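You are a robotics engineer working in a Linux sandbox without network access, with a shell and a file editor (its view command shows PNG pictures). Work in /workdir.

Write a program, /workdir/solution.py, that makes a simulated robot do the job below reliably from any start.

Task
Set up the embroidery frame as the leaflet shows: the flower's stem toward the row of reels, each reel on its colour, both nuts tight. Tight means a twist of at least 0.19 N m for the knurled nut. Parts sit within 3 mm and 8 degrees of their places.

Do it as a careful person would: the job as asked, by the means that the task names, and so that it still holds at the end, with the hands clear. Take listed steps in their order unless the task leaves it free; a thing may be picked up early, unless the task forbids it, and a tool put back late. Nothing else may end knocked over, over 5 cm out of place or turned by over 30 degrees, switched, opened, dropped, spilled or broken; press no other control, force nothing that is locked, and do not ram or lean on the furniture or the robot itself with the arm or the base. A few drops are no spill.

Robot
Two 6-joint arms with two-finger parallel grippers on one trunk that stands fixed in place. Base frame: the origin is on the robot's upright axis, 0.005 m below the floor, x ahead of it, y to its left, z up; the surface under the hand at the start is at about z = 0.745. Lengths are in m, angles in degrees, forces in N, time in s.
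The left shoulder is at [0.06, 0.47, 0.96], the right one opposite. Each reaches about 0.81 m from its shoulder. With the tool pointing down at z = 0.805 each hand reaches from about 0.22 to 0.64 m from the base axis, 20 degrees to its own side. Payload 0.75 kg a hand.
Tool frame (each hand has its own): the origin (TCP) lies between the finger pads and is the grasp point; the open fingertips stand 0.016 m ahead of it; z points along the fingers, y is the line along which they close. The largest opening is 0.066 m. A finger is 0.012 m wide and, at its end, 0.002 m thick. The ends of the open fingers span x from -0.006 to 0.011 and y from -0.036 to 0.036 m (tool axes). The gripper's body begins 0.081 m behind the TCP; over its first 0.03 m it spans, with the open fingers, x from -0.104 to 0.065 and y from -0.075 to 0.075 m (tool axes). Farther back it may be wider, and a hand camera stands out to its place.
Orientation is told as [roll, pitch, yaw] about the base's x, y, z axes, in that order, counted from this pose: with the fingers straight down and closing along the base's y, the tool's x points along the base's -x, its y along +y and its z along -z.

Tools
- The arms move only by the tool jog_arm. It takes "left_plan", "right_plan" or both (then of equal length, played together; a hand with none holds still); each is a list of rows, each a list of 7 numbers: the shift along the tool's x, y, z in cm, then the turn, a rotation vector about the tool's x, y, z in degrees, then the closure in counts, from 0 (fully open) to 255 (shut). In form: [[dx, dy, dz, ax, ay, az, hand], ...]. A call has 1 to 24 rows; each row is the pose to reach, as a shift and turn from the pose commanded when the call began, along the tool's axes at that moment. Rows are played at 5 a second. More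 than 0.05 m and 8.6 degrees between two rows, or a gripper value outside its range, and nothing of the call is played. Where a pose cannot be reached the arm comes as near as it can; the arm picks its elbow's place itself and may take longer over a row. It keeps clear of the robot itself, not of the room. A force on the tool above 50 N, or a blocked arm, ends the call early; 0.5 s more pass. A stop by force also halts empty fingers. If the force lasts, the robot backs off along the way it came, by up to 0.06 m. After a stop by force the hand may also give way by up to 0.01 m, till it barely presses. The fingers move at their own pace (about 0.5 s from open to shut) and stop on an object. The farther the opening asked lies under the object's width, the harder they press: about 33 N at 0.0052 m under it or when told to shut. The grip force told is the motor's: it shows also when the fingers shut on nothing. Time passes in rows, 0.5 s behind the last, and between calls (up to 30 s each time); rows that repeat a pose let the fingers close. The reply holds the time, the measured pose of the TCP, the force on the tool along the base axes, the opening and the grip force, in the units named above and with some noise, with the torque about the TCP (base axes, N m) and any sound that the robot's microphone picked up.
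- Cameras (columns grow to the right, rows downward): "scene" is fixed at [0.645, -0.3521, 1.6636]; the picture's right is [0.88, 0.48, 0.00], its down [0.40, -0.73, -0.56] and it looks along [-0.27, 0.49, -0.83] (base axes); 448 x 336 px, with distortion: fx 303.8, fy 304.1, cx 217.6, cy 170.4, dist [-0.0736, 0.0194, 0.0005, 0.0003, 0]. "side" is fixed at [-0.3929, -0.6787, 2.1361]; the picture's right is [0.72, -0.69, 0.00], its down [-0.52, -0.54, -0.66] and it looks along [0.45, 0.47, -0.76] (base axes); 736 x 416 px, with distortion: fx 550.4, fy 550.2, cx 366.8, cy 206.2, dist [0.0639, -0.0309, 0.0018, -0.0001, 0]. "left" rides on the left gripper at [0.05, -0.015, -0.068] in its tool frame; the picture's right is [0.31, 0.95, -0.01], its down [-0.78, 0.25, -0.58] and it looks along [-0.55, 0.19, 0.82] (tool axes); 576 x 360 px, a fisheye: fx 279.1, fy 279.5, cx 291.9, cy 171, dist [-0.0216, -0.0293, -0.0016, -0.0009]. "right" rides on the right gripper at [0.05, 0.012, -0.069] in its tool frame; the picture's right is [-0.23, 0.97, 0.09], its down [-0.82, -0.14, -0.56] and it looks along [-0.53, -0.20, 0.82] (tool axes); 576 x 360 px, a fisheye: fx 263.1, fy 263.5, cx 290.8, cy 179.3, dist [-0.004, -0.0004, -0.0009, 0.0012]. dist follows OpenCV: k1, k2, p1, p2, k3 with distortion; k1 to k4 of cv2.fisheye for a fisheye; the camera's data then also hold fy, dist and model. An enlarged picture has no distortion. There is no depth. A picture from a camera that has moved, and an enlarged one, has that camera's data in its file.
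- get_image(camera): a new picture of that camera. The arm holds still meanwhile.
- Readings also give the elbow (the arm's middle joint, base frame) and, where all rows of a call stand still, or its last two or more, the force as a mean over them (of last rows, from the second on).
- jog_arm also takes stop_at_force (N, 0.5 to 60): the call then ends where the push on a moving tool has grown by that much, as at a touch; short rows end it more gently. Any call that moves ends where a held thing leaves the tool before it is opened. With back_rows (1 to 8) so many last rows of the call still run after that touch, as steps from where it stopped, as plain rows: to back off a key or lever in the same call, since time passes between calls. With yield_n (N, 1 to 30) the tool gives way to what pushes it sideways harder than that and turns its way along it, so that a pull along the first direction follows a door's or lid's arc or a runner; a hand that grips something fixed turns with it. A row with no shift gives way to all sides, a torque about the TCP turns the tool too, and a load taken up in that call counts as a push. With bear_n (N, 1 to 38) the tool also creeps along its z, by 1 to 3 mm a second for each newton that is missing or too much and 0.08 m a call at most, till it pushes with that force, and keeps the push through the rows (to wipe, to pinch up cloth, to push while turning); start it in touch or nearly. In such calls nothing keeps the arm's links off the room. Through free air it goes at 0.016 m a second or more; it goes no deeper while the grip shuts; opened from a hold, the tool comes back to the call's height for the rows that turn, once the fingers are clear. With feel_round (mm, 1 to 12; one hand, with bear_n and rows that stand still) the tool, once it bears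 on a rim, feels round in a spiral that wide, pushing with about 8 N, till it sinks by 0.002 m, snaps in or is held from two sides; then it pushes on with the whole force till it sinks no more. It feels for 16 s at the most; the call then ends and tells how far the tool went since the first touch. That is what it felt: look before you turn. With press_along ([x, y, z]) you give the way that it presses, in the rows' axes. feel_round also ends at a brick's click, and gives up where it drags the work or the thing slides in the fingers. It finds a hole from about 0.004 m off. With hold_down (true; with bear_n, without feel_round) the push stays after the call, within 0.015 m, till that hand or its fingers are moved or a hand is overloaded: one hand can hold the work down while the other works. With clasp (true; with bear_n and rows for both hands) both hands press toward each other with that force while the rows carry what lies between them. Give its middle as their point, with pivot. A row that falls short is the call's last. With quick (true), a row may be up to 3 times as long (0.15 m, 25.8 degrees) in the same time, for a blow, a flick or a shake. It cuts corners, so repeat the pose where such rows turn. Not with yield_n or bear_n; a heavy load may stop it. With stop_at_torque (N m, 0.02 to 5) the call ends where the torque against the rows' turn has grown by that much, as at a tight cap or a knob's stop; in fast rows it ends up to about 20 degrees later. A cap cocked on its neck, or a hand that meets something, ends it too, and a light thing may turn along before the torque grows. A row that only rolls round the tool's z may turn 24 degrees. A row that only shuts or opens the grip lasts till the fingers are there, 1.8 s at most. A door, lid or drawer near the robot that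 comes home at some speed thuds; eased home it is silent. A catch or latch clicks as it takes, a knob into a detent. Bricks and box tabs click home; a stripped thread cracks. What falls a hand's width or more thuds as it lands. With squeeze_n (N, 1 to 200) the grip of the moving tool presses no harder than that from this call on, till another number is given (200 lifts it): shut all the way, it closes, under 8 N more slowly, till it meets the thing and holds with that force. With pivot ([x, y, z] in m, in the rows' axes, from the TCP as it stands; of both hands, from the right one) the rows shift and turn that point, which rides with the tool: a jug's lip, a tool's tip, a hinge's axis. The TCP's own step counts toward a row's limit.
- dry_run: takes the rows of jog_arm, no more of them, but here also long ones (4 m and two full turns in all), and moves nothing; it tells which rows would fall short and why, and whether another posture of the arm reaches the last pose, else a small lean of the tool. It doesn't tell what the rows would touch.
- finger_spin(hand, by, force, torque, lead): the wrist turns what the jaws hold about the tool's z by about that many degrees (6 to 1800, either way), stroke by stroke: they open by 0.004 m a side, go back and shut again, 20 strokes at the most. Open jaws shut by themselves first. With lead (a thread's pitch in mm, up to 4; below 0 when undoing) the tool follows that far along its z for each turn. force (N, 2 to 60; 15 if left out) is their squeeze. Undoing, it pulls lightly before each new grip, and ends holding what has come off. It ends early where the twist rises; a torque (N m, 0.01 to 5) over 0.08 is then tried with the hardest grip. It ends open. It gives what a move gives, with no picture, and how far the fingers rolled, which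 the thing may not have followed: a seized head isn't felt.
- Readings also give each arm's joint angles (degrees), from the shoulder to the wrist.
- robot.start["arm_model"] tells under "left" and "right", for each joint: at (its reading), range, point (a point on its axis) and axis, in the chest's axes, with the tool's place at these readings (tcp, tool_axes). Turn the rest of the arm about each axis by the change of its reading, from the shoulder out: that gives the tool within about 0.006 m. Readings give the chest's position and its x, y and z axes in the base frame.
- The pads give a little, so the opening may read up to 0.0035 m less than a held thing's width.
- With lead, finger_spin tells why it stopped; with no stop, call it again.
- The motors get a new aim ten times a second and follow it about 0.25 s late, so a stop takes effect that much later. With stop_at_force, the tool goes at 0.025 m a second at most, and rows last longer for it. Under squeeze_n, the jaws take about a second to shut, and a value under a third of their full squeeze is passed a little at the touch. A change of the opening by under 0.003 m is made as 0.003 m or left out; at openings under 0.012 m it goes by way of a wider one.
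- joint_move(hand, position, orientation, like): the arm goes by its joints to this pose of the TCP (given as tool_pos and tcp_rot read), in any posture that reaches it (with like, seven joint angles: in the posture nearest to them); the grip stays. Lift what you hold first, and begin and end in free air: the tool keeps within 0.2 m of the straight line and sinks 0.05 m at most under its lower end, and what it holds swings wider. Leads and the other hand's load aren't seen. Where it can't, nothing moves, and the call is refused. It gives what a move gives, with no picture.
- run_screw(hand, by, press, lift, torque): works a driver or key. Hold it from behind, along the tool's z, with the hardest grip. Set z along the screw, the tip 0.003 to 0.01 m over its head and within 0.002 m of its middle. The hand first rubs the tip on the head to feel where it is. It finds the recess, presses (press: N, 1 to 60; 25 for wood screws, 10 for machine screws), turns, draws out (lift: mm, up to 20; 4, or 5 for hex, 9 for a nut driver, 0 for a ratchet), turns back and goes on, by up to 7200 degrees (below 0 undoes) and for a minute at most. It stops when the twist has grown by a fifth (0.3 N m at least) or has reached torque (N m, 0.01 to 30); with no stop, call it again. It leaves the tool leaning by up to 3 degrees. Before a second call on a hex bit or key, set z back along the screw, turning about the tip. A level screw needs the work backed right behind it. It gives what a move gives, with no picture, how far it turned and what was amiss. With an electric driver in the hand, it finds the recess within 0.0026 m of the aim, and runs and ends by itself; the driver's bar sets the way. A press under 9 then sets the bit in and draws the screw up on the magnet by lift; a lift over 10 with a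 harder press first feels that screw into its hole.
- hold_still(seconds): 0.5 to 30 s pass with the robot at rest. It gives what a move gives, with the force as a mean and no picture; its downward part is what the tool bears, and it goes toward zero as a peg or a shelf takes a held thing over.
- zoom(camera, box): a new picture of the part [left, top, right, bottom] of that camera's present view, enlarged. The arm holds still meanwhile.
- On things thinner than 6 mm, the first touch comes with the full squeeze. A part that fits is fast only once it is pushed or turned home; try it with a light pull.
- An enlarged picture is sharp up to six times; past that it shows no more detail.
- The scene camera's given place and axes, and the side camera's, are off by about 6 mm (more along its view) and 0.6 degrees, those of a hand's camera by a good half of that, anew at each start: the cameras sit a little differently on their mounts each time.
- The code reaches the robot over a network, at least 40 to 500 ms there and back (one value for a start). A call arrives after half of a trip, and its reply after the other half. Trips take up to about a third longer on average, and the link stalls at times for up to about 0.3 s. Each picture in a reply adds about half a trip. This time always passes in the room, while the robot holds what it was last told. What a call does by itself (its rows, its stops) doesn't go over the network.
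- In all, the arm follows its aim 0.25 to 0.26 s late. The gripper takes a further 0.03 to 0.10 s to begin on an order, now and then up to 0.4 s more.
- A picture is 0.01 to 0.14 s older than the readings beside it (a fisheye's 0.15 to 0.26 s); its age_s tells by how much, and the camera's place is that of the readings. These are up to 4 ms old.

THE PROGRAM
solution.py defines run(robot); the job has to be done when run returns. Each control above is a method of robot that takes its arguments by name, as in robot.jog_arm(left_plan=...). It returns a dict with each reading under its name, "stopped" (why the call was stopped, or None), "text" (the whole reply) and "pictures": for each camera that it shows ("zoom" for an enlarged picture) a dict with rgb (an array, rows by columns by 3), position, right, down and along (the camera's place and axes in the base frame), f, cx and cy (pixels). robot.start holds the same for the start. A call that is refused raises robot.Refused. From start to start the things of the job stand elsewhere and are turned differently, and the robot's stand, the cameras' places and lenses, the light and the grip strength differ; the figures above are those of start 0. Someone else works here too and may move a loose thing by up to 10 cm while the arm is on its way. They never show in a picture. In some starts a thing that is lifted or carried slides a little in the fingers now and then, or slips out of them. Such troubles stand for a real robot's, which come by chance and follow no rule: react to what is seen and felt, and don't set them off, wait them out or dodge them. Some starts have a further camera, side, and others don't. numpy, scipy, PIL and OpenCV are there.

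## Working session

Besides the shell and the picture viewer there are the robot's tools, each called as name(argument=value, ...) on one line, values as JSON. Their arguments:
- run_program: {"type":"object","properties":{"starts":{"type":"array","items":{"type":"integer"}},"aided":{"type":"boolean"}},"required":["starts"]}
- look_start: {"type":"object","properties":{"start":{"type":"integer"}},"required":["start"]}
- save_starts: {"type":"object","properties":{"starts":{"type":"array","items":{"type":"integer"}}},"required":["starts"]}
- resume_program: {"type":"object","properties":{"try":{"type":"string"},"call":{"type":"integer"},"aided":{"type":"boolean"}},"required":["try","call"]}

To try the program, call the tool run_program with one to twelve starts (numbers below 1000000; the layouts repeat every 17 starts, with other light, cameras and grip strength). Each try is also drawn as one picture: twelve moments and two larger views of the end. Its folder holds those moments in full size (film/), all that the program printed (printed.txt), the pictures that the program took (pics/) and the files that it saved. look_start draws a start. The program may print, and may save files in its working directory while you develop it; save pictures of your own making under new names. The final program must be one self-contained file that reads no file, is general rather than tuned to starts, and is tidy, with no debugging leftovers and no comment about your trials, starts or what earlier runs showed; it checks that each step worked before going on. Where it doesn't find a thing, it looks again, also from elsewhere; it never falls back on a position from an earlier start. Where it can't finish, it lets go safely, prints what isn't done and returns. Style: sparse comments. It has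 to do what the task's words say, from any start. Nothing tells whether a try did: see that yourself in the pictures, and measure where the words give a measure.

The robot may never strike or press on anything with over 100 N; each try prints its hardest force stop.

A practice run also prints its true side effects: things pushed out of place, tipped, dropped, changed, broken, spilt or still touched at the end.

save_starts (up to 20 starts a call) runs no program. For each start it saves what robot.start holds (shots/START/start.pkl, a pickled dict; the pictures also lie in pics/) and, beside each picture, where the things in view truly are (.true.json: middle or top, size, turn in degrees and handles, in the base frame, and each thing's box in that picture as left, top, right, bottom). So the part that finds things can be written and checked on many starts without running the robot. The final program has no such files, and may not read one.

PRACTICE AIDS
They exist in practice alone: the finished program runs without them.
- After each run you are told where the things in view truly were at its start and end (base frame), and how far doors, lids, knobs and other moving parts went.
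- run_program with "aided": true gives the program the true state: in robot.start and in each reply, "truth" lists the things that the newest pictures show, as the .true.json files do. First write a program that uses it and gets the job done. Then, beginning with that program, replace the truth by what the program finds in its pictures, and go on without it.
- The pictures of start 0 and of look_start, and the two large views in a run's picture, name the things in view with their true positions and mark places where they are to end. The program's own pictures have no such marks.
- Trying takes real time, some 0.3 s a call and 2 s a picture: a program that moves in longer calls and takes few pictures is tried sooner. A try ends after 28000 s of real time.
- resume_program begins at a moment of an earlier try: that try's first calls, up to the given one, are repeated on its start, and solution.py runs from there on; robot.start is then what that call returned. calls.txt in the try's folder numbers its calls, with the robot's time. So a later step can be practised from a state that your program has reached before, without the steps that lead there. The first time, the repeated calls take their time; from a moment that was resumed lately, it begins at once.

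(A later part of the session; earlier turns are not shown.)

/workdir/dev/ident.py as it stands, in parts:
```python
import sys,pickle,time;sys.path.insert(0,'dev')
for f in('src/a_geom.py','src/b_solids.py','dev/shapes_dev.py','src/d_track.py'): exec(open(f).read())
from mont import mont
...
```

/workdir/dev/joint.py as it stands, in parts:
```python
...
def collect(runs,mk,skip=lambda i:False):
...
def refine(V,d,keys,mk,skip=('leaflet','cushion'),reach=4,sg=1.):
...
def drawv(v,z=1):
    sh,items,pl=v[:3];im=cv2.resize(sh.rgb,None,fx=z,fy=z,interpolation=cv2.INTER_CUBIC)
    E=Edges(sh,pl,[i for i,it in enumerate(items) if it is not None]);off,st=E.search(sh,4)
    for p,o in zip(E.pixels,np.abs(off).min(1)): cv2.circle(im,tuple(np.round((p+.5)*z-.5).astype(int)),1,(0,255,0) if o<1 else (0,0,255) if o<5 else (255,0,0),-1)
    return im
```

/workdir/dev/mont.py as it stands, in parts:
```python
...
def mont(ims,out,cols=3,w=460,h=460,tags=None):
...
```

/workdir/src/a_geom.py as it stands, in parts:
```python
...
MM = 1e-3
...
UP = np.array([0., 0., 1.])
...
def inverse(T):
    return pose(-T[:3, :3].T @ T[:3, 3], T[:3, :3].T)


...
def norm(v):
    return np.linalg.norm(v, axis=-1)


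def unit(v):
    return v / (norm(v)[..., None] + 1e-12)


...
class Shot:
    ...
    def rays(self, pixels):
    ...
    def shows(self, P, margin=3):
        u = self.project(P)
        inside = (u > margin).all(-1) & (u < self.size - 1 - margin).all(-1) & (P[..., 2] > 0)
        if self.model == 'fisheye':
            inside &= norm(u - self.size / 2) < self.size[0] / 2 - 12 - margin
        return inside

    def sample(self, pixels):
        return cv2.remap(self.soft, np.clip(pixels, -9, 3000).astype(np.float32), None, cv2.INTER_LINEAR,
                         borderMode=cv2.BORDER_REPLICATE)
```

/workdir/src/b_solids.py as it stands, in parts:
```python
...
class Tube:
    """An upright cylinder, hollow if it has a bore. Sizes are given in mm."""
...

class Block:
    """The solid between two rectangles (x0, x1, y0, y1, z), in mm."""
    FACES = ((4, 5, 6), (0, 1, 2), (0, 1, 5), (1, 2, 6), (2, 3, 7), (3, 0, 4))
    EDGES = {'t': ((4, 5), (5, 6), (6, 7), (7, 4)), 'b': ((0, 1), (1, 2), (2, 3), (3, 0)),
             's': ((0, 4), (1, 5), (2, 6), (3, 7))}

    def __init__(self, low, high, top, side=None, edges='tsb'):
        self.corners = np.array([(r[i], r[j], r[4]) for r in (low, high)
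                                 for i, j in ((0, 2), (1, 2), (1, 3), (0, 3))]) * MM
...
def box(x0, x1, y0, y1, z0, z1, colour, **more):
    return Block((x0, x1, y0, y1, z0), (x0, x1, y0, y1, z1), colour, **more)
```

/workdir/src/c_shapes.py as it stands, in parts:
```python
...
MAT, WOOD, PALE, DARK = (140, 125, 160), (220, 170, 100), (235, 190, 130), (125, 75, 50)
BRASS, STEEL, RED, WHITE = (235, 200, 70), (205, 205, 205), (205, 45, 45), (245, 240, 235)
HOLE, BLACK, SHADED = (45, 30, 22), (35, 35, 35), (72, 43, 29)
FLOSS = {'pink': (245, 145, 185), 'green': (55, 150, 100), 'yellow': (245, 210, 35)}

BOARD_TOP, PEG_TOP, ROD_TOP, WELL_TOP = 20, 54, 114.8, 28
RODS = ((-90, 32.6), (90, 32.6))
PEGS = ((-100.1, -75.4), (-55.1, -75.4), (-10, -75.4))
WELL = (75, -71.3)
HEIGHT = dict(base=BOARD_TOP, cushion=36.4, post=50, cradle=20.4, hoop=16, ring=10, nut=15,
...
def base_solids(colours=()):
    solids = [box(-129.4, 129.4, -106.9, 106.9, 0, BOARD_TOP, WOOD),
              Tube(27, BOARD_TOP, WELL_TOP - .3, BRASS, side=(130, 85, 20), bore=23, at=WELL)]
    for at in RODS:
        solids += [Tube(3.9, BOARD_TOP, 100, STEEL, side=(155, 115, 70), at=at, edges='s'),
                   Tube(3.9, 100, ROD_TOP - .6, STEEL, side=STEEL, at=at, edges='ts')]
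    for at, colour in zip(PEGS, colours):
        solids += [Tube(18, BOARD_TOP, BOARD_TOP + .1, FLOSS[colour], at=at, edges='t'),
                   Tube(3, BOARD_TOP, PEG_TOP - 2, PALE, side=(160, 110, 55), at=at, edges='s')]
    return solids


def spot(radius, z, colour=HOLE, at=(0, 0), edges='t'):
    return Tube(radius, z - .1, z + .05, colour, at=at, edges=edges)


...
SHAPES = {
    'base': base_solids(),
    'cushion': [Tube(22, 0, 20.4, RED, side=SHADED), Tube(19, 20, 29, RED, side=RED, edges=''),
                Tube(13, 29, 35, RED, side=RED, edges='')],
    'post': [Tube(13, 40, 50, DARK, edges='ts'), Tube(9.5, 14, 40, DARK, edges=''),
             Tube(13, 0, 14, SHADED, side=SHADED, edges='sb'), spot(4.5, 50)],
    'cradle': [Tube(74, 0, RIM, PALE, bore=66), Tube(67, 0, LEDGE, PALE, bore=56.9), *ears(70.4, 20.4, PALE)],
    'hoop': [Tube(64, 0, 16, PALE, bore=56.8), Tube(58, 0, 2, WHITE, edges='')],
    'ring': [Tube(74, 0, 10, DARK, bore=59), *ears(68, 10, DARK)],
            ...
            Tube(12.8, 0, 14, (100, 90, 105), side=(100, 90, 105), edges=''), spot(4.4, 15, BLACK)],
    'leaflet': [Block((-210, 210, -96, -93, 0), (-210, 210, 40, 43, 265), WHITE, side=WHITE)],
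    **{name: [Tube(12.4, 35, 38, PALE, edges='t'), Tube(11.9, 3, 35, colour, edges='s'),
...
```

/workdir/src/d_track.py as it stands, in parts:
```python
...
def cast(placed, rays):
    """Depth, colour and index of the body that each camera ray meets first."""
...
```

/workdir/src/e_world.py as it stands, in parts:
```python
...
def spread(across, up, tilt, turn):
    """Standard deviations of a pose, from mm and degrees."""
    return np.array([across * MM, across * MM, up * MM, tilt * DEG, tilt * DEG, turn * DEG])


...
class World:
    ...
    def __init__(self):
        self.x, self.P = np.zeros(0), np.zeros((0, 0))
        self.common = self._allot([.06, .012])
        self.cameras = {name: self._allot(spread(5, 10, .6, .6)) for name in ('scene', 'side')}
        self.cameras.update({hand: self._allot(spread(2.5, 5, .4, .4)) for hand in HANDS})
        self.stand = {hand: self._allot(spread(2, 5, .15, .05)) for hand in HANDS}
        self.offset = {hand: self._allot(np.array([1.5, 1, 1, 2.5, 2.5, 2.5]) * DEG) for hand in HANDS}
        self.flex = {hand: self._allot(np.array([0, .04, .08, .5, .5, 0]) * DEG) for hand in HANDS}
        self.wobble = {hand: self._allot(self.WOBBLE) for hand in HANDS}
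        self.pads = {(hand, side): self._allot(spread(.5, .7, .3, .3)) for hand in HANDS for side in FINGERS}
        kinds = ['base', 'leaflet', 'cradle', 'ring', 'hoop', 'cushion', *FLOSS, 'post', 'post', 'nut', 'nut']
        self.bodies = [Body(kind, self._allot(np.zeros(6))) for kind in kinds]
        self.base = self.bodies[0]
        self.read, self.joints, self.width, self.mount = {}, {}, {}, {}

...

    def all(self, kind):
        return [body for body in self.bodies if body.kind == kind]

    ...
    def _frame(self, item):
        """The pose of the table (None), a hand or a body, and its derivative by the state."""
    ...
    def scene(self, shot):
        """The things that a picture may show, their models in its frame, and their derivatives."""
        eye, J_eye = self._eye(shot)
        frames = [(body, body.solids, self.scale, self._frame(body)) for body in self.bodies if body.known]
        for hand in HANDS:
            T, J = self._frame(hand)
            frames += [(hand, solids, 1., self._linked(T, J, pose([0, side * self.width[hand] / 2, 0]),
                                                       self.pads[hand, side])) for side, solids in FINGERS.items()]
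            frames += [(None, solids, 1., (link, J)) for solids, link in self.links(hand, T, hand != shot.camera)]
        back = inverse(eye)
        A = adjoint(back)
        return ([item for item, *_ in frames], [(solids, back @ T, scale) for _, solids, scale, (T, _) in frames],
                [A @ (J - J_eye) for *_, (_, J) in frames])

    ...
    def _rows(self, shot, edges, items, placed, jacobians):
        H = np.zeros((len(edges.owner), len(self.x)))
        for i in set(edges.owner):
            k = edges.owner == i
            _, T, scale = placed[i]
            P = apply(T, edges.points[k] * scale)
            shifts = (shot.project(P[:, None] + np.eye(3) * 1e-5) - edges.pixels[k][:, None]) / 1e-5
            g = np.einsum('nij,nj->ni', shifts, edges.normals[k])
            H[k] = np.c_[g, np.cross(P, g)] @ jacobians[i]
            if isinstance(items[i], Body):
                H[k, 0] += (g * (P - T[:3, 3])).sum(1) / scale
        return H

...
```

View /workdir/pics/m1.png

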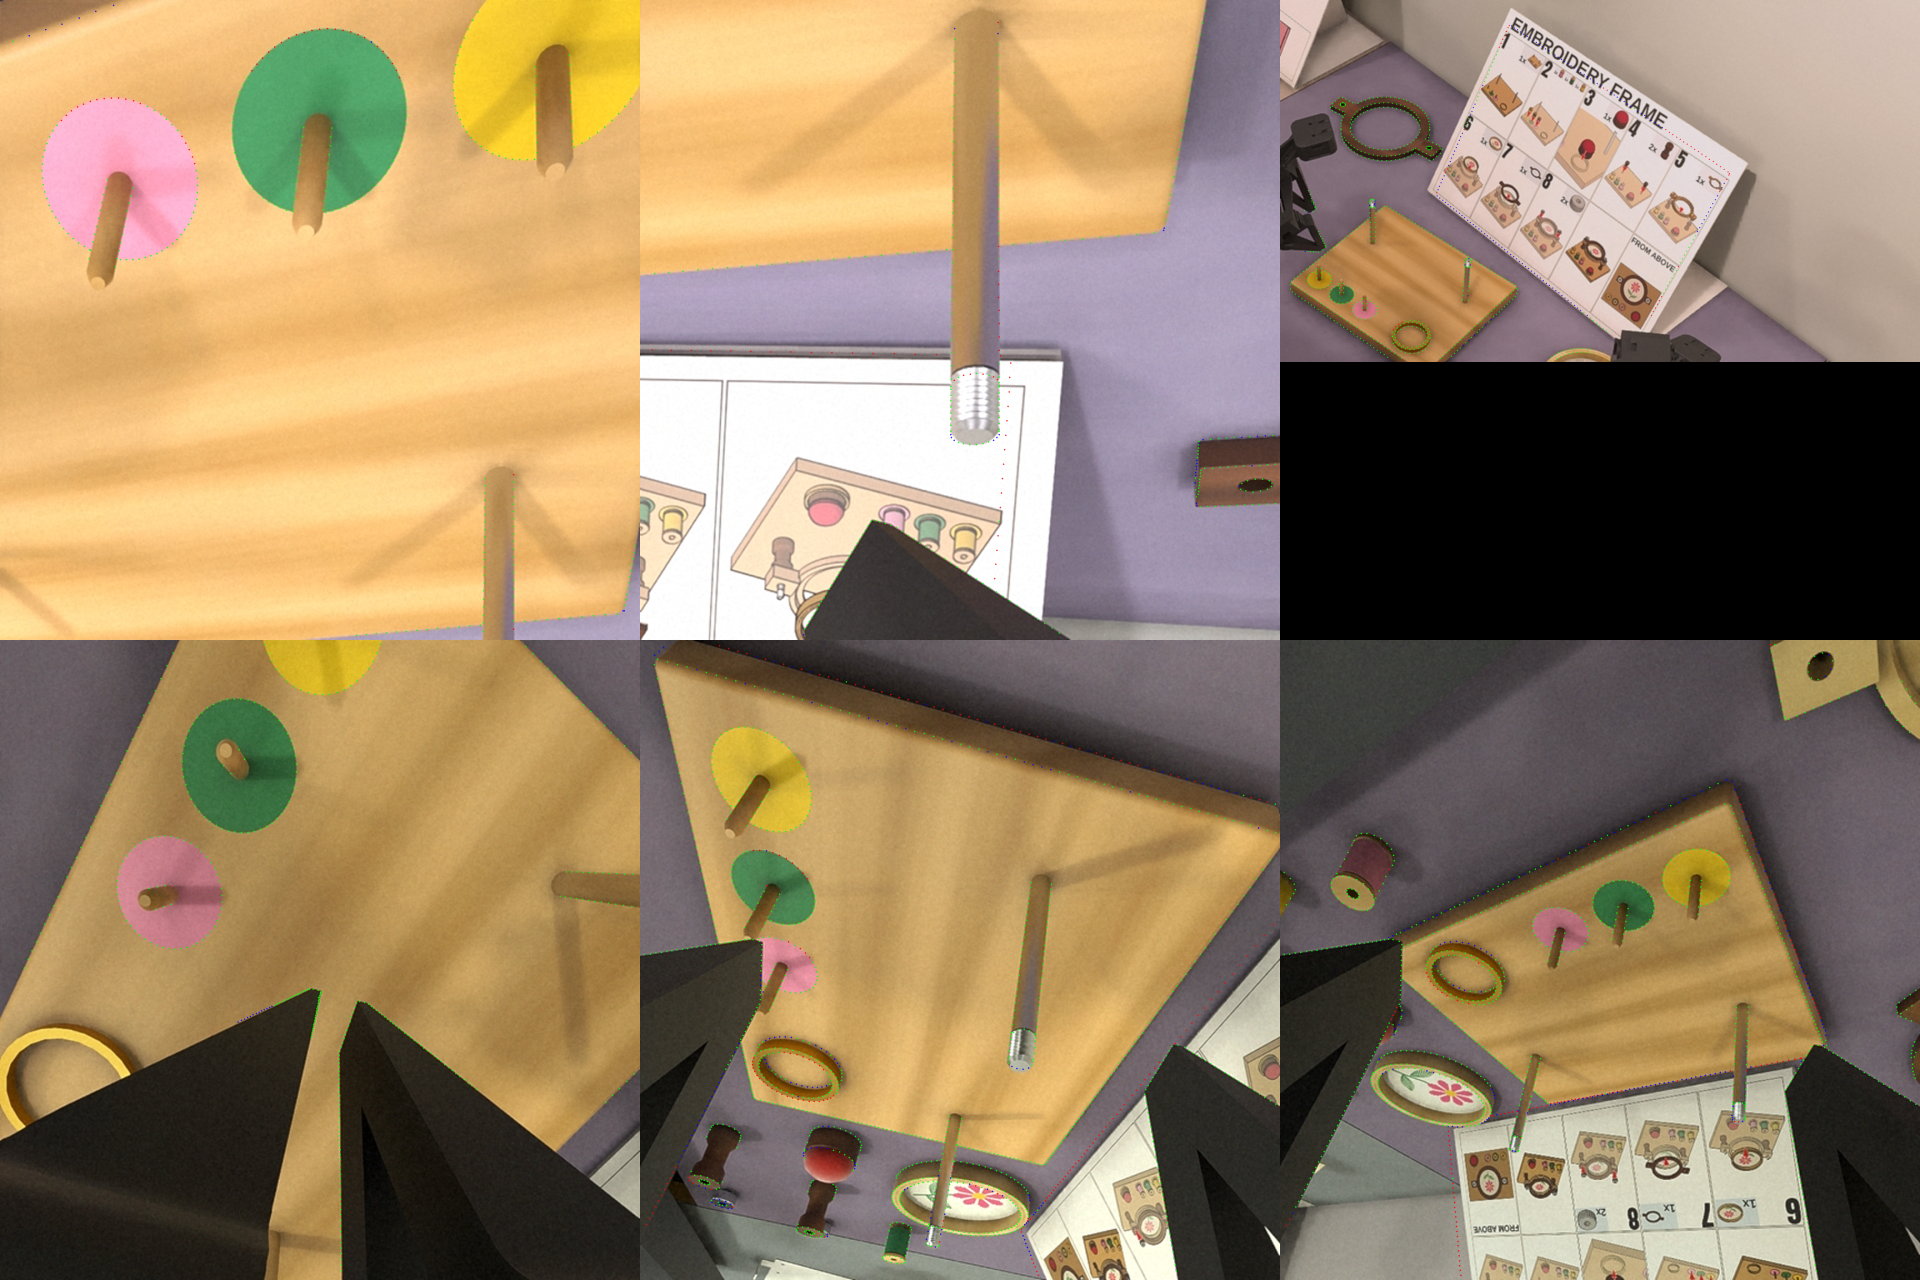

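```bash
cd /workdir && python3 - <<'E'
import re
def sub(f,a,b):
    s=open(f).read();assert s.count(a)==1,(f,a,s.count(a));open(f,'w').write(s.replace(a,b))
open('dev/ed.py','w').write('''def sub(f,a,b):
    s=open(f).read();assert s.count(a)==1,(f,a,s.count(a));open(f,'w').write(s.replace(a,b))
''')
f='src/c_shapes.py'
sub(f,'''BOARD_TOP, PEG_TOP, ROD_TOP, WELL_TOP = 20, 54, 114.8, 28
RODS = ((-90, 32.6), (90, 32.6))
PEGS = ((-100.1, -75.4), (-55.1, -75.4), (-10, -75.4))''','''BOARD_TOP, PEG_TOP, ROD_TOP, WELL_TOP = 24, 58, 114.8, 31.5
RODS = ((-90, 32.7), (90, 32.7))
PEGS = ((-100, -75.4), (-55, -75.4), (-10, -75.4))''')
sub(f,"box(-129.4, 129.4, -106.9, 106.9, 0, BOARD_TOP, WOOD)","box(-129.7, 129.7, -107.1, 107.1, 3.5, 22.8, WOOD)")
sub(f,"Tube(3.9, BOARD_TOP, 100, STEEL","Tube(3.9, BOARD_TOP, 103.7, STEEL")
sub(f,"Tube(3.9, 100, ROD_TOP - .6, STEEL, side=STEEL, at=at, edges='ts')","Tube(3.9, 103.7, 113.2, STEEL, side=STEEL, at=at)")
sub(f,"Tube(18, BOARD_TOP, BOARD_TOP + .1, FLOSS[colour], at=at, edges='t')","spot(17.9, BOARD_TOP + .3, FLOSS[colour], at)")
sub('src/b_solids.py','''class Block:''','''class Dome:
    """A flattened ball, in mm."""

    def __init__(self, radius, rise, z, colour):
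        self.axes, self.middle = np.array([radius, radius, rise]) * MM, UP * z * MM
        self.colours, self.reach = np.array([colour, colour], float), radius * MM

    def hit(self, eye, d):
        o, d = (eye - self.middle) / self.axes, d / self.axes
        a, b = (d * d).sum(1), d @ o
        square = b * b - a * (o @ o - 1)
        enter = (-b - np.sqrt(np.abs(square))) / a
        return np.where((square > 0) & (enter > 0), enter, np.inf), square > 0

    def edges(self, eye, spacing):
        o = (eye - self.middle) / self.axes
        u = unit(np.cross(o, UP + 1e-6))
        v = np.cross(unit(o), u)
        a = np.linspace(0, 2 * np.pi, int(np.clip(2 * np.pi * self.reach / spacing, 10, 110)), endpoint=False)[:, None]
        rim = o / (o @ o) + np.sqrt(abs(1 - 1 / (o @ o))) * (u * np.cos(a) + v * np.sin(a))
        upper = rim[:, 2] > 0
        yield (self.middle + rim * self.axes)[upper], unit((v * np.cos(a) - u * np.sin(a)) * self.axes)[upper]

    def distance(self, P):
        return (norm((P - self.middle) / self.axes) - 1) * self.axes[2]


class Block:''')
f='src/e_world.py'
sub(f,"spread(2, 5, .15, .05)","spread(5, 3, .15, .05)")
sub(f,"frames = [(body, body.solids, self.scale, self._frame(body)) for body in self.bodies if body.known]","frames = [(body, body.solids, self.size(body), self._frame(body)) for body in self.bodies if body.known]")
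sub(f,'''    def all(self, kind):''','''    def size(self, body):
        return 1. if body.kind == 'leaflet' else self.scale

    def all(self, kind):''')
sub(f,"if isinstance(items[i], Body):\n                H","if isinstance(items[i], Body) and items[i].kind != 'leaflet':\n                H")
E
cat > t.py <<'E'
exec(open('dev/joint.py').read())
D=dict(kr=22,kh=19,dr=20.5,dz=19,dt=36.4,fx=0,fy=20,fr=4.5,hc=2,hi=56.8,ho=64,hh=16,lw=210,ly0=-96,ly1=40,lz0=1,lz1=265,pu=40,pl=14,pr=13,nt=12,nh=15)
def mk(b,d=D):
    d=type('d',(),d)
    if b.kind=='base': return b.__dict__.setdefault('cache',base_solids(b.order))
    if b.kind=='cushion': return [Tube(d.kr,0,d.kh,DARK,side=SHADED),Dome(d.dr,d.dt-d.dz,d.dz,RED)]
    if b.kind=='hoop': return [Tube(d.ho,0,d.hh,PALE,bore=d.hi),Tube(58,0,d.hc,WHITE,edges=''),spot(12,d.hc,(245,100,150),(d.fx,d.fy),''),spot(d.fr,d.hc+.1,FLOSS['yellow'],(d.fx,d.fy))]
    if b.kind=='leaflet': return [Block((-d.lw,d.lw,d.ly0,d.ly0+2,d.lz0),(-d.lw,d.lw,d.ly1,d.ly1+2,d.lz1),WHITE,side=WHITE)]
    if b.kind=='post': return [Tube(d.pr, d.pu, 50, DARK, edges='ts'), Tube(9.5, 14, 40, DARK, edges=''),Tube(d.pr, 0, d.pl, SHADED, side=SHADED, edges='sb'), spot(4.5, 50)]
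    return SHAPES[b.kind]
V=collect([f'008_start{s}' for s in (4,1,6,10,12,15)]+['004_start0','007_start0','007_start14'],mk,lambda i:i>106)
d=D
for it in range(5): d=refine(V,d,[k for k in D if k not in('pu','pl','nt','nh')],mk,skip=(),reach=10 if it<2 else 4,sg=2.5 if it<2 else 1)
mont([drawv(v,2) for v in V if (v[3],v[4]) in(('004_start0',13),('004_start0',17),('004_start0',48),('004_start0',20),('004_start0',19),('007_start14',86))],'pics/m1.png',cols=3,w=640,h=640)
E
python3 t.py | tail -5
```

```text
0.846 kr=21.64(0.02) kh=19.37(0.09) dr=20.26(0.12) dz=19.57(0.65) dt=36.52(0.31) fx=0.09(0.15) fy=16.04(0.16) fr=6.45(0.10) hc=1.47(0.16) hi=56.77(0.03) ho=64.00(0.02) hh=15.62(0.03) lw=210.39(0.03) ly0=-95.72(0.05) ly1=50.14(0.20) lz0=4.01(0.07) lz1=266.29(0.10) pr=13.01(0.01)
0.867 kr=21.62(0.02) kh=20.03(0.05) dr=20.26(0.13) dz=19.21(0.65) dt=37.03(0.28) fx=-0.02(0.11) fy=17.44(0.11) fr=5.93(0.07) hc=1.74(0.13) hi=56.81(0.03) ho=63.99(0.02) hh=15.60(0.03) lw=210.35(0.03) ly0=-96.68(0.05) ly1=53.30(0.15) lz0=4.97(0.06) lz1=266.55(0.09) pr=13.01(0.01)
0.771 kr=21.56(0.03) kh=20.07(0.07) dr=20.07(0.18) dz=18.91(0.88) dt=37.01(0.38) fx=0.09(0.12) fy=17.06(0.11) fr=6.13(0.08) hc=1.57(0.14) hi=56.78(0.03) ho=63.98(0.02) hh=15.62(0.04) lw=210.40(0.04) ly0=-96.45(0.05) ly1=52.81(0.17) lz0=4.78(0.06) lz1=266.68(0.10) pr=12.98(0.02)
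0.773 kr=21.50(0.03) kh=20.09(0.07) dr=20.02(0.18) dz=19.43(0.90) dt=36.45(0.42) fx=0.08(0.11) fy=17.05(0.11) fr=6.13(0.07) hc=1.58(0.13) hi=56.79(0.03) ho=63.98(0.02) hh=15.60(0.04) lw=210.43(0.04) ly0=-96.41(0.05) ly1=52.76(0.17) lz0=4.71(0.06) lz1=266.64(0.10) pr=12.98(0.02)
0.773 kr=21.45(0.03) kh=20.12(0.07) dr=19.90(0.18) dz=20.53(0.90) dt=35.44(0.47) fx=0.08(0.11) fy=17.05(0.11) fr=6.13(0.07) hc=1.57(0.13) hi=56.78(0.03) ho=63.98(0.02) hh=15.60(0.04) lw=210.44(0.04) ly0=-96.39(0.05) ly1=52.76(0.17) lz0=4.68(0.07) lz1=266.64(0.10) pr=12.98(0.02)
```

View /workdir/pics/m1.png

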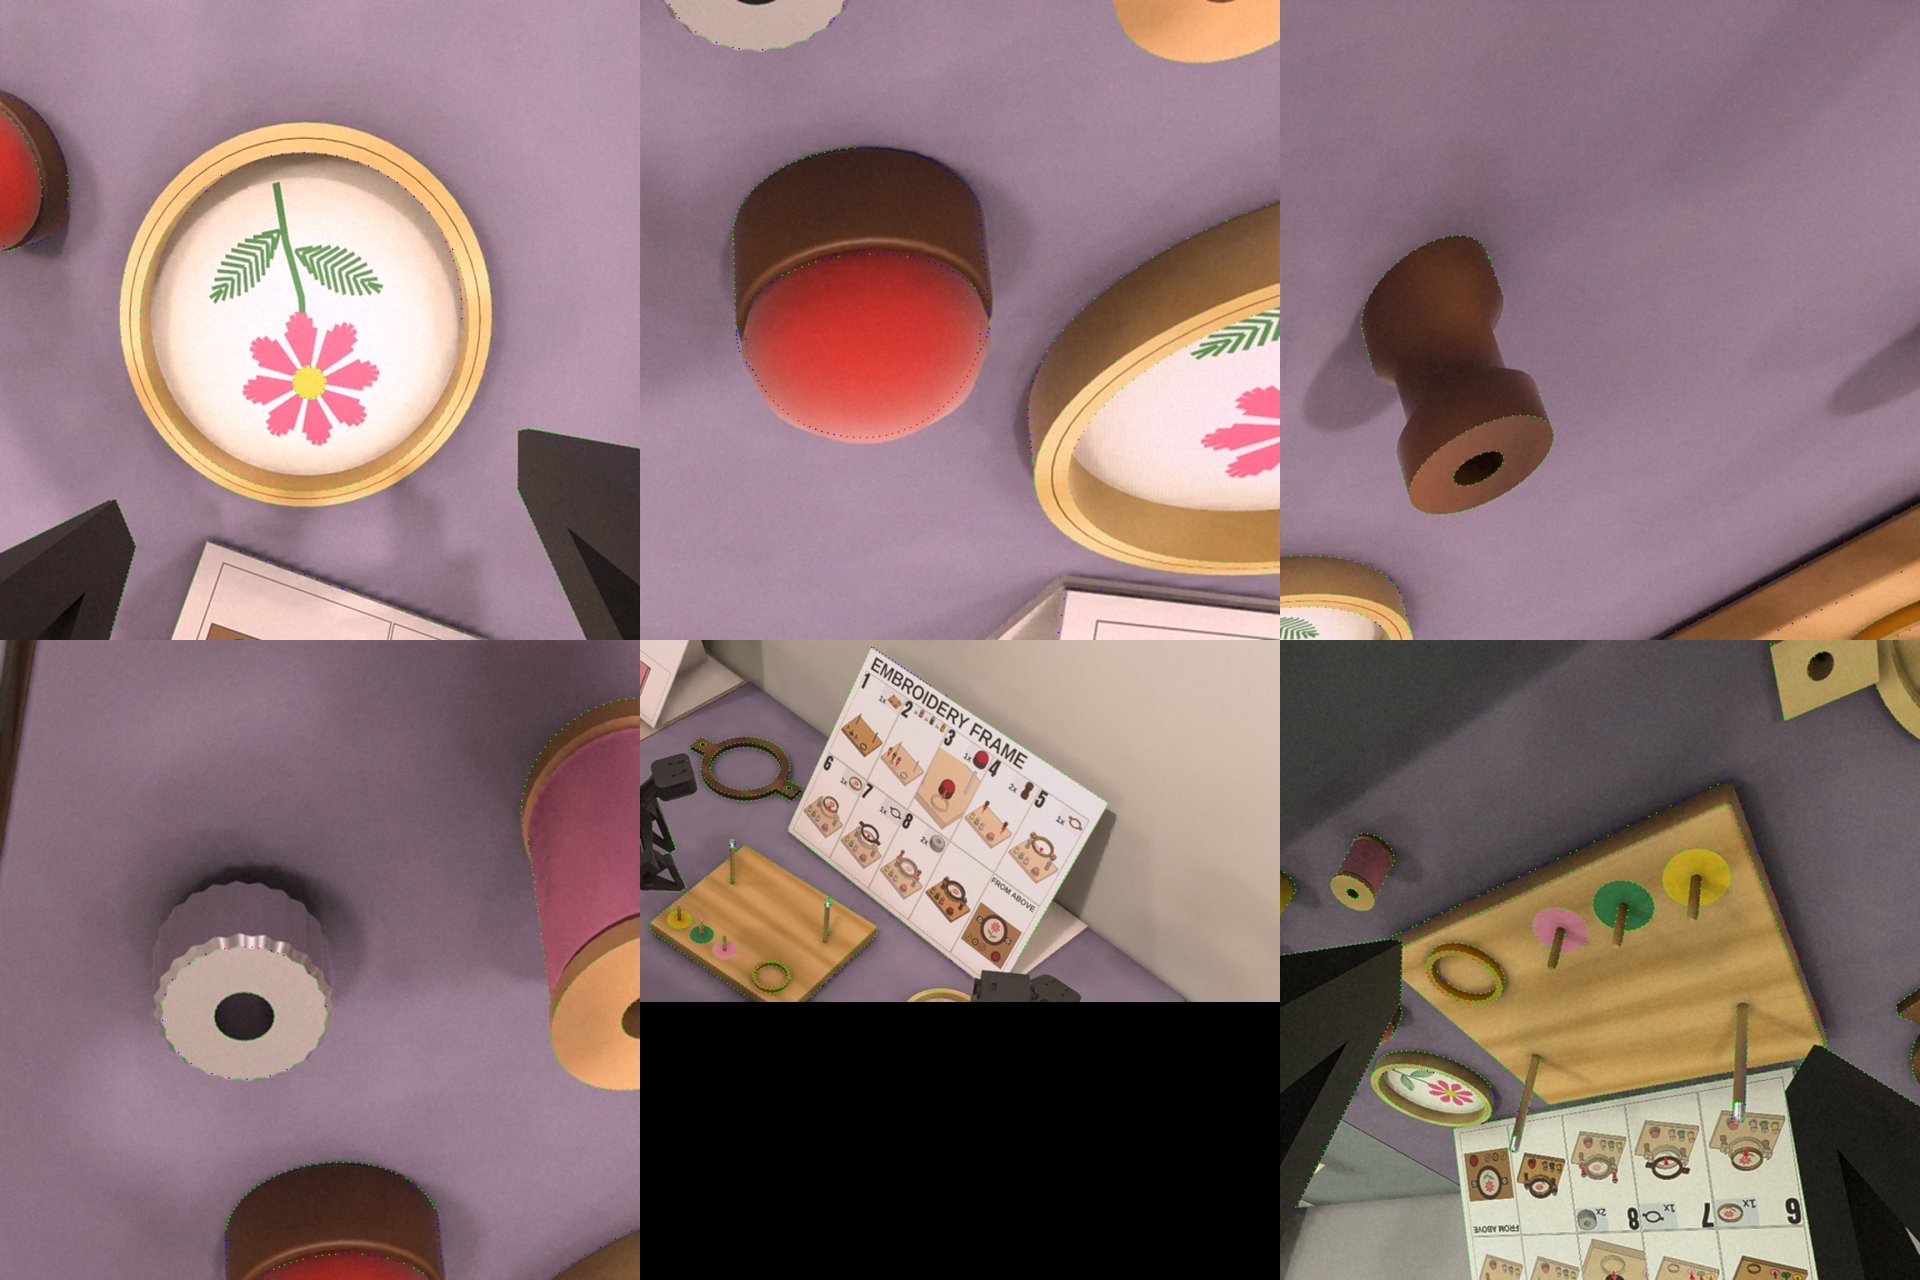

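```bash
cd /workdir && python3 - <<'E'
s=open('src/b_solids.py').read();a=s.index('class Dome');b=s.index('class Block');open('src/b_solids.py','w').write(s[:a]+s[b:])
exec(open('dev/ed.py').read())
f='src/c_shapes.py'
sub(f,"""    'hoop': [Tube(64, 0, 16, PALE, bore=56.8), Tube(58, 0, 2, WHITE, edges='')],""","""    'hoop': [Tube(64, 0, 15.6, PALE, bore=56.8), Tube(58, 0, 1.5, WHITE, edges=''),
             spot(20, 1.6, PETAL, BLOOM, ''), spot(6.1, 1.7, FLOSS['yellow'], BLOOM)],""")
sub(f,"Block((-210, 210, -96, -93, 0), (-210, 210, 40, 43, 265), WHITE, side=WHITE)","Block((-210, 210, -96.5, -94, 4.5), (-210, 210, 52.8, 55, 266.6), WHITE, side=WHITE)")
sub(f,"HOLE, BLACK, SHADED = (45, 30, 22), (35, 35, 35), (72, 43, 29)","HOLE, BLACK, SHADED, PETAL = (45, 30, 22), (35, 35, 35), (72, 43, 29), (240, 100, 145)")
sub(f,"WELL = (75, -71.3)","WELL, BLOOM = (75, -71.3), (0, 17)")
E
cat > t.py <<'E'
exec(open('dev/joint.py').read())
D=dict(kr=22,kh=19.3,dr=20.4,dz=20.5,k0=0.3)
def mk(b,d=D):
    d=type('d',(),d)
    if b.kind=='base': return b.__dict__.setdefault('cache',base_solids(b.order))
    if b.kind=='cushion': return [Tube(d.kr,d.k0,d.kh,SHADED,side=SHADED,edges='sb'),Tube(d.dr,19,d.dz,RED,side=SHADED,edges='t')]+[Tube(r,20,z,RED,side=RED,edges='') for r,z in((19.3,26),(16,31),(10,35))]
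    return SHAPES[b.kind]
V=collect([f'008_start{s}' for s in (4,1,6,10,12,15)]+['004_start0','007_start14'],mk,lambda i:i>106)
d=D
for it in range(4): d=refine(V,d,['kr','dr','dz','k0'],mk,skip=())
pickle.dump(V,open('dev/V.pkl','wb'))
# colour statistics
import collections
stat=collections.defaultdict(list)
for sh,items,pl,run,i in V:
    if sh.model is None: continue
    px=np.stack(np.meshgrid(np.arange(2,sh.size[0],2.),np.arange(2,sh.size[1],2.)),-1);R=sh.rays(px.reshape(-1,2));dep,col,own=cast(pl,R)
    ok=sh.shows(R).reshape(px.shape[:2]);col=col.reshape(*px.shape[:2],3);own=own.reshape(px.shape[:2]);rgb=sh.sample(px)
    T=[p[1] for it,p in zip(items,pl) if isinstance(it,Body) and it.kind=='base'][0];Ti=inverse(T);dd=R@Ti[:3,:3].T;Pb=Ti[:3,3]-dd*Ti[2,3]/dd[:,2:]
    key=col@[1,1000,1e6];er=(cv2.erode(key,np.ones((3,3)))==cv2.dilate(key,np.ones((3,3))))&ok
    m=er&(own<0)&(norm(Pb)<.26).reshape(own.shape)&(rgb[...,1]>50)
    if m.sum()<200: continue
    c=rgb[m];r=c[:,2]/c[:,1];mat=np.median(c[r>np.quantile(r,.5)],0)
    if run.startswith('008'): print(run[3:],i,sh.camera,mat.round(),np.log(mat[[0,2]]/mat[1]),end='\n' if i>20 else ' | ')
    for j,it in enumerate(items):
        if isinstance(it,Body):
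            for k in np.unique(key[er&(own==j)]):
                mm=er&(own==j)&(key==k)
                if mm.sum()>5: stat[it.kind,tuple(col[mm][0].round().astype(int).tolist())].append(np.median(rgb[mm],0)/mat*MAT)
for k,v in sorted(stat.items()):
    v=np.array(v);l=np.log(v+10);f=np.c_[l[:,0]-l[:,1],l[:,2]-l[:,1],l[:,1]];print(k,len(v),np.median(v,0).round(),(np.quantile(f,.9,0)-np.quantile(f,.1,0))/2.56)
E
python3 t.py | tail -48
```

```text
004_start0 0.9420 0.9423 [(array([-0.82,  0.04, -0.69,  2.88, -0.26, -1.67]), array([-4.49, -3.03, -1.7 ]), array([ 0.  ,  0.  , -0.  ,  0.13, -0.01,  0.  ])), (array([ 0.58,  0.01,  0.17, -1.59, -1.45,  0.46]), array([-3.02,  0.35,  0.82]), array([ 0.  ,  0.01, -0.02, -0.03,  0.1 ,  0.  ]))]
007_start14 1.0421 1.0423 [(array([ 0.51, -0.29,  0.43, -1.81,  0.67, -0.08]), array([4.24, 1.8 , 1.09]), array([ 0.  ,  0.  , -0.01, -0.06, -0.02,  0.  ])), (array([0., 0., 0., 0., 0., 0.]), array([0., 0., 0.]), array([0., 0., 0., 0., 0., 0.]))]
0.760 kr=21.86(0.04) dr=20.31(0.07) dz=20.30(0.17) k0=0.15(0.08)
0.765 kr=21.80(0.04) dr=20.29(0.08) dz=20.17(0.18) k0=0.05(0.07)
0.766 kr=21.77(0.04) dr=20.29(0.08) dz=20.09(0.17) k0=0.01(0.06)
0.766 kr=21.77(0.03) dr=20.29(0.08) dz=20.00(0.17) k0=-0.01(0.06)
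_start4 5 scene [ 99.  88. 104.] [0.11 0.17] | _start4 6 side [103.  90.  88.] [ 0.14 -0.02] | _start4 7 left [131. 120. 135.] [0.09 0.12] | _start4 9 left [127. 116. 132.] [0.09 0.13] | _start4 11 left [124. 113. 127.] [0.09 0.11] | _start4 13 left [131. 119. 135.] [0.09 0.13] | _start4 15 right [ 99.  96. 106.] [0.04 0.1 ] | _start4 17 right [ 98.  95. 104.] [0.03 0.09] | _start4 19 right [107. 104. 115.] [0.03 0.1 ] | _start4 21 right [109. 105. 116.] [0.04 0.1 ]
_start1 6 scene [154. 136. 159.] [0.13 0.16] | _start1 7 side [131. 126. 150.] [0.04 0.17] | _start1 8 left [143. 138. 173.] [0.04 0.22] | _start1 10 left [169. 165. 205.] [0.02 0.21] | _start1 12 left [184. 180. 222.] [0.02 0.21] | _start1 14 left [188. 183. 225.] [0.03 0.21] | _start1 16 right [156. 141. 180.] [0.1  0.24] | _start1 18 right [175. 157. 200.] [0.11 0.24] | _start1 20 right [139. 124. 161.] [0.11 0.26] | _start1 22 right [157. 141. 181.] [0.1  0.25]
_start6 5 scene [131. 106. 120.] [0.22 0.12] | _start6 6 side [110.  93. 114.] [0.17 0.21] | _start6 7 left [108. 104. 122.] [0.04 0.16] | _start6 9 left [120. 116. 135.] [0.04 0.16] | _start6 11 left [110. 107. 124.] [0.03 0.15] | _start6 13 left [109. 105. 123.] [0.04 0.16] | _start6 17 right [113. 103. 122.] [0.09 0.18] | _start6 19 right [122. 111. 132.] [0.09 0.17] | _start10 5 scene [142. 139. 163.] [0.02 0.16] | _start10 6 side [156. 137. 161.] [0.13 0.16] | _start10 7 left [169. 155. 174.] [0.09 0.12] | _start10 9 left [182. 167. 188.] [0.09 0.12] | _start10 11 left [175. 160. 181.] [0.09 0.12] | _start10 15 right [137. 138. 156.] [-0.01  0.12] | _start10 17 right [150. 153. 171.] [-0.02  0.11] | _start10 19 right [139. 140. 157.] [-0.01  0.11] | _start10 21 right [141. 142. 159.] [-0.01  0.12]
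_start12 5 scene [157. 155. 156.] [0.02 0.01] | _start12 6 side [154. 133. 146.] [0.15 0.09] | _start12 7 left [184. 174. 181.] [0.06 0.04] | _start12 9 left [190. 180. 190.] [0.06 0.05] | _start12 11 left [183. 173. 181.] [0.05 0.04] | _start12 13 left [198. 187. 197.] [0.06 0.05] | _start12 15 right [159. 149. 161.] [0.07 0.08] | _start12 17 right [150. 141. 152.] [0.06 0.08] | _start12 19 right [145. 136. 147.] [0.06 0.08] | _start12 21 right [163. 153. 165.] [0.06 0.07]
_start15 5 scene [143. 123. 139.] [0.15 0.12] | _start15 6 side [151. 145. 167.] [0.04 0.14] | _start15 7 left [145. 129. 148.] [0.12 0.14] | _start15 9 left [150. 132. 153.] [0.13 0.14] | _start15 11 left [154. 136. 156.] [0.12 0.14] | _start15 13 left [152. 134. 154.] [0.12 0.14] | _start15 15 right [126. 113. 137.] [0.11 0.19] | _start15 17 right [152. 135. 161.] [0.11 0.17] | _start15 19 right [159. 144. 171.] [0.1  0.17] | _start15 21 right [167. 151. 179.] [0.11 0.17]
('base', (55, 150, 100)) 57 [ 73. 141.  96.] [0.09 0.07 0.13]
('base', (128, 99, 58)) 37 [104.  76.  56.] [0.02 0.04 0.12]
('base', (155, 115, 70)) 42 [172. 130.  91.] [0.02 0.08 0.1 ]
('base', (160, 110, 55)) 17 [162. 117.  71.] [0.03 0.06 0.09]
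('base', (205, 205, 205)) 24 [211. 207. 228.] [0.01 0.02 0.1 ]
('base', (220, 170, 100)) 99 [213. 169. 128.] [0.02 0.06 0.14]
('base', (235, 190, 130)) 1 [212. 171. 121.] [0. 0. 0.]
('base', (235, 200, 70)) 1 [283. 264. 176.] [0. 0. 0.]
('base', (245, 145, 185)) 58 [249. 157. 207.] [0.04 0.02 0.12]
('base', (245, 210, 35)) 53 [244. 200.  58.] [0.03 0.24 0.14]
('cradle', (45, 30, 22)) 1 [56. 38. 28.] [0. 0. 0.]
('cradle', (136, 110, 75)) 20 [118.  93.  66.] [0.03 0.03 0.09]
('cradle', (235, 190, 130)) 54 [211. 168. 128.] [0.03 0.07 0.2 ]
('cushion', (72, 43, 29)) 28 [58. 36. 31.] [0.02 0.08 0.17]
('cushion', (205, 45, 45)) 46 [176.  59.  66.] [0.06 0.1  0.13]
('green', (32, 87, 58)) 28 [42. 78. 57.] [0.07 0.05 0.19]
('green', (235, 190, 130)) 15 [204. 167. 139.] [0.03 0.07 0.12]
('hoop', (136, 110, 75)) 38 [122.  97.  74.] [0.02 0.04 0.16]
('hoop', (235, 190, 130)) 10 [229. 195. 155.] [0.02 0.05 0.12]
('hoop', (240, 100, 145)) 36 [227. 137. 172.] [0.06 0.05 0.16]
('hoop', (245, 210, 35)) 1 [230. 204.  92.] [0. 0. 0.]
('hoop', (245, 240, 235)) 69 [228. 217. 227.] [0.03 0.04 0.17]
('leaflet', (245, 240, 235)) 79 [250. 240. 254.] [0.02 0.03 0.13]
('nut', (35, 35, 35)) 1 [42. 37. 46.] [0. 0. 0.]
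('nut', (100, 90, 105)) 3 [87. 76. 94.] [0.   0.   0.11]
('nut', (205, 205, 205)) 8 [193. 184. 198.] [0.01 0.03 0.1 ]
('pink', (142, 84, 107)) 24 [126.  73.  93.] [0.02 0.04 0.11]
('pink', (235, 190, 130)) 30 [198. 155. 117.] [0.02 0.08 0.16]
('post', (45, 30, 22)) 1 [29. 16. 10.] [0. 0. 0.]
('post', (72, 43, 29)) 24 [59. 39. 33.] [0.02 0.06 0.16]
('post', (72, 44, 29)) 45 [61. 40. 36.] [0.04 0.08 0.1 ]
('post', (125, 75, 50)) 24 [105.  78.  72.] [0.03 0.06 0.12]
('ring', (45, 30, 22)) 1 [36. 22. 17.] [0. 0. 0.]
('ring', (72, 44, 29)) 10 [55. 37. 32.] [0.02 0.07 0.11]
('ring', (125, 75, 50)) 69 [121.  86.  69.] [0.03 0.1  0.15]
('yellow', (142, 122, 20)) 19 [119.  91.  27.] [0.02 0.25 0.19]
('yellow', (235, 190, 130)) 13 [223. 191. 148.] [0.04 0.05 0.17]
```

```bash
cd /workdir && cat src/c_shapes.py && grep -n "class " src/b_solids.py
```

```text
# ---------------------------------------------------------------- the kit, in mm at its nominal size

MAT, WOOD, PALE, DARK = (140, 125, 160), (220, 170, 100), (235, 190, 130), (125, 75, 50)
BRASS, STEEL, RED, WHITE = (235, 200, 70), (205, 205, 205), (205, 45, 45), (245, 240, 235)
HOLE, BLACK, SHADED, PETAL = (45, 30, 22), (35, 35, 35), (72, 43, 29), (240, 100, 145)
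FLOSS = {'pink': (245, 145, 185), 'green': (55, 150, 100), 'yellow': (245, 210, 35)}

BOARD_TOP, PEG_TOP, ROD_TOP, WELL_TOP = 24, 58, 114.8, 31.5
RODS = ((-90, 32.7), (90, 32.7))
PEGS = ((-100, -75.4), (-55, -75.4), (-10, -75.4))
WELL, BLOOM = (75, -71.3), (0, 17)
HEIGHT = dict(base=BOARD_TOP, cushion=36.4, post=50, cradle=20.4, hoop=16, ring=10, nut=15,
              **dict.fromkeys(FLOSS, 38))
RADIUS = dict(cushion=22, post=13, cradle=74, hoop=64, ring=74, nut=13, **dict.fromkeys(FLOSS, 12.2))
LEDGE, RIM = 4, 11


def base_solids(colours=()):
    solids = [box(-129.7, 129.7, -107.1, 107.1, 3.5, 22.8, WOOD),
              Tube(27, BOARD_TOP, WELL_TOP - .3, BRASS, side=(130, 85, 20), bore=23, at=WELL)]
    for at in RODS:
        solids += [Tube(3.9, BOARD_TOP, 103.7, STEEL, side=(155, 115, 70), at=at, edges='s'),
                   Tube(3.9, 103.7, 113.2, STEEL, side=STEEL, at=at)]
    for at, colour in zip(PEGS, colours):
        solids += [spot(17.9, BOARD_TOP + .3, FLOSS[colour], at),
                   Tube(3, BOARD_TOP, PEG_TOP - 2, PALE, side=(160, 110, 55), at=at, edges='s')]
    return solids


def spot(radius, z, colour=HOLE, at=(0, 0), edges='t'):
    return Tube(radius, z - .1, z + .05, colour, at=at, edges=edges)


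def ears(start, height, colour):
    return [solid for side in (-1, 1) for solid in
            (box(side * start, side * 105.7, -13.9, 13.9, 0, height, colour), spot(4.4, height, at=(side * 90, 0)))]


def finger(side):
    return [Block((-14.3, 15.3, side * 3.65, side * 18.1, -20), (-1.6, 8.5, side * .17, side * 1.83, 15.7),
                  BLACK, side=BLACK, edges='ts'),
            Block((-13, 22, side * 4.5, side * 21, -25), (-13, 15, side * 4, side * 18, -20),
                  BLACK, side=BLACK, edges=''),
            Block((-14, 30, side * 7, side * 38, -66), (-13, 25, side * 4, side * 26, -25),
                  BLACK, side=BLACK, edges='')]


SHAPES = {
    'base': base_solids(),
    'cushion': [Tube(22, 0, 20.4, RED, side=SHADED), Tube(19, 20, 29, RED, side=RED, edges=''),
                Tube(13, 29, 35, RED, side=RED, edges='')],
    'post': [Tube(13, 40, 50, DARK, edges='ts'), Tube(9.5, 14, 40, DARK, edges=''),
             Tube(13, 0, 14, SHADED, side=SHADED, edges='sb'), spot(4.5, 50)],
    'cradle': [Tube(74, 0, RIM, PALE, bore=66), Tube(67, 0, LEDGE, PALE, bore=56.9), *ears(70.4, 20.4, PALE)],
    'hoop': [Tube(64, 0, 15.6, PALE, bore=56.8), Tube(58, 0, 1.5, WHITE, edges=''),
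             spot(20, 1.6, PETAL, BLOOM, ''), spot(6.1, 1.7, FLOSS['yellow'], BLOOM)],
    'ring': [Tube(74, 0, 10, DARK, bore=59), *ears(68, 10, DARK)],
    'nut': [Tube(12, 14, 15, STEEL, side=(90, 80, 90), edges='t'),
            Tube(12.8, 0, 14, (100, 90, 105), side=(100, 90, 105), edges=''), spot(4.4, 15, BLACK)],
    'leaflet': [Block((-210, 210, -96.5, -94, 4.5), (-210, 210, 52.8, 55, 266.6), WHITE, side=WHITE)],
    **{name: [Tube(12.4, 35, 38, PALE, edges='t'), Tube(11.9, 3, 35, colour, edges='s'),
              Tube(12.4, 0, 3, PALE, edges='b'), spot(3.5, 38)] for name, colour in FLOSS.items()},
}
FINGERS = {side: finger(side) for side in (-1, 1)}
LINKS = ([box(-22, 22, -25, 25, 0, 270, BLACK), box(-25, 85, -50, 50, 260, 330, BLACK),
          box(-60, 60, -60, 60, -100, 50, BLACK)],
         [box(-22, 22, -35, 35, 0, 320, BLACK)],
         [box(-25, 35, -65, 65, -115, -72, BLACK), box(-104, -25, -28, 28, -135, -81, BLACK),
          box(-30, 30, -35, 35, -215, -115, BLACK), box(35, 68, -32, 32, -100, -66, BLACK)])


3:class Tube:
53:class Block:
```

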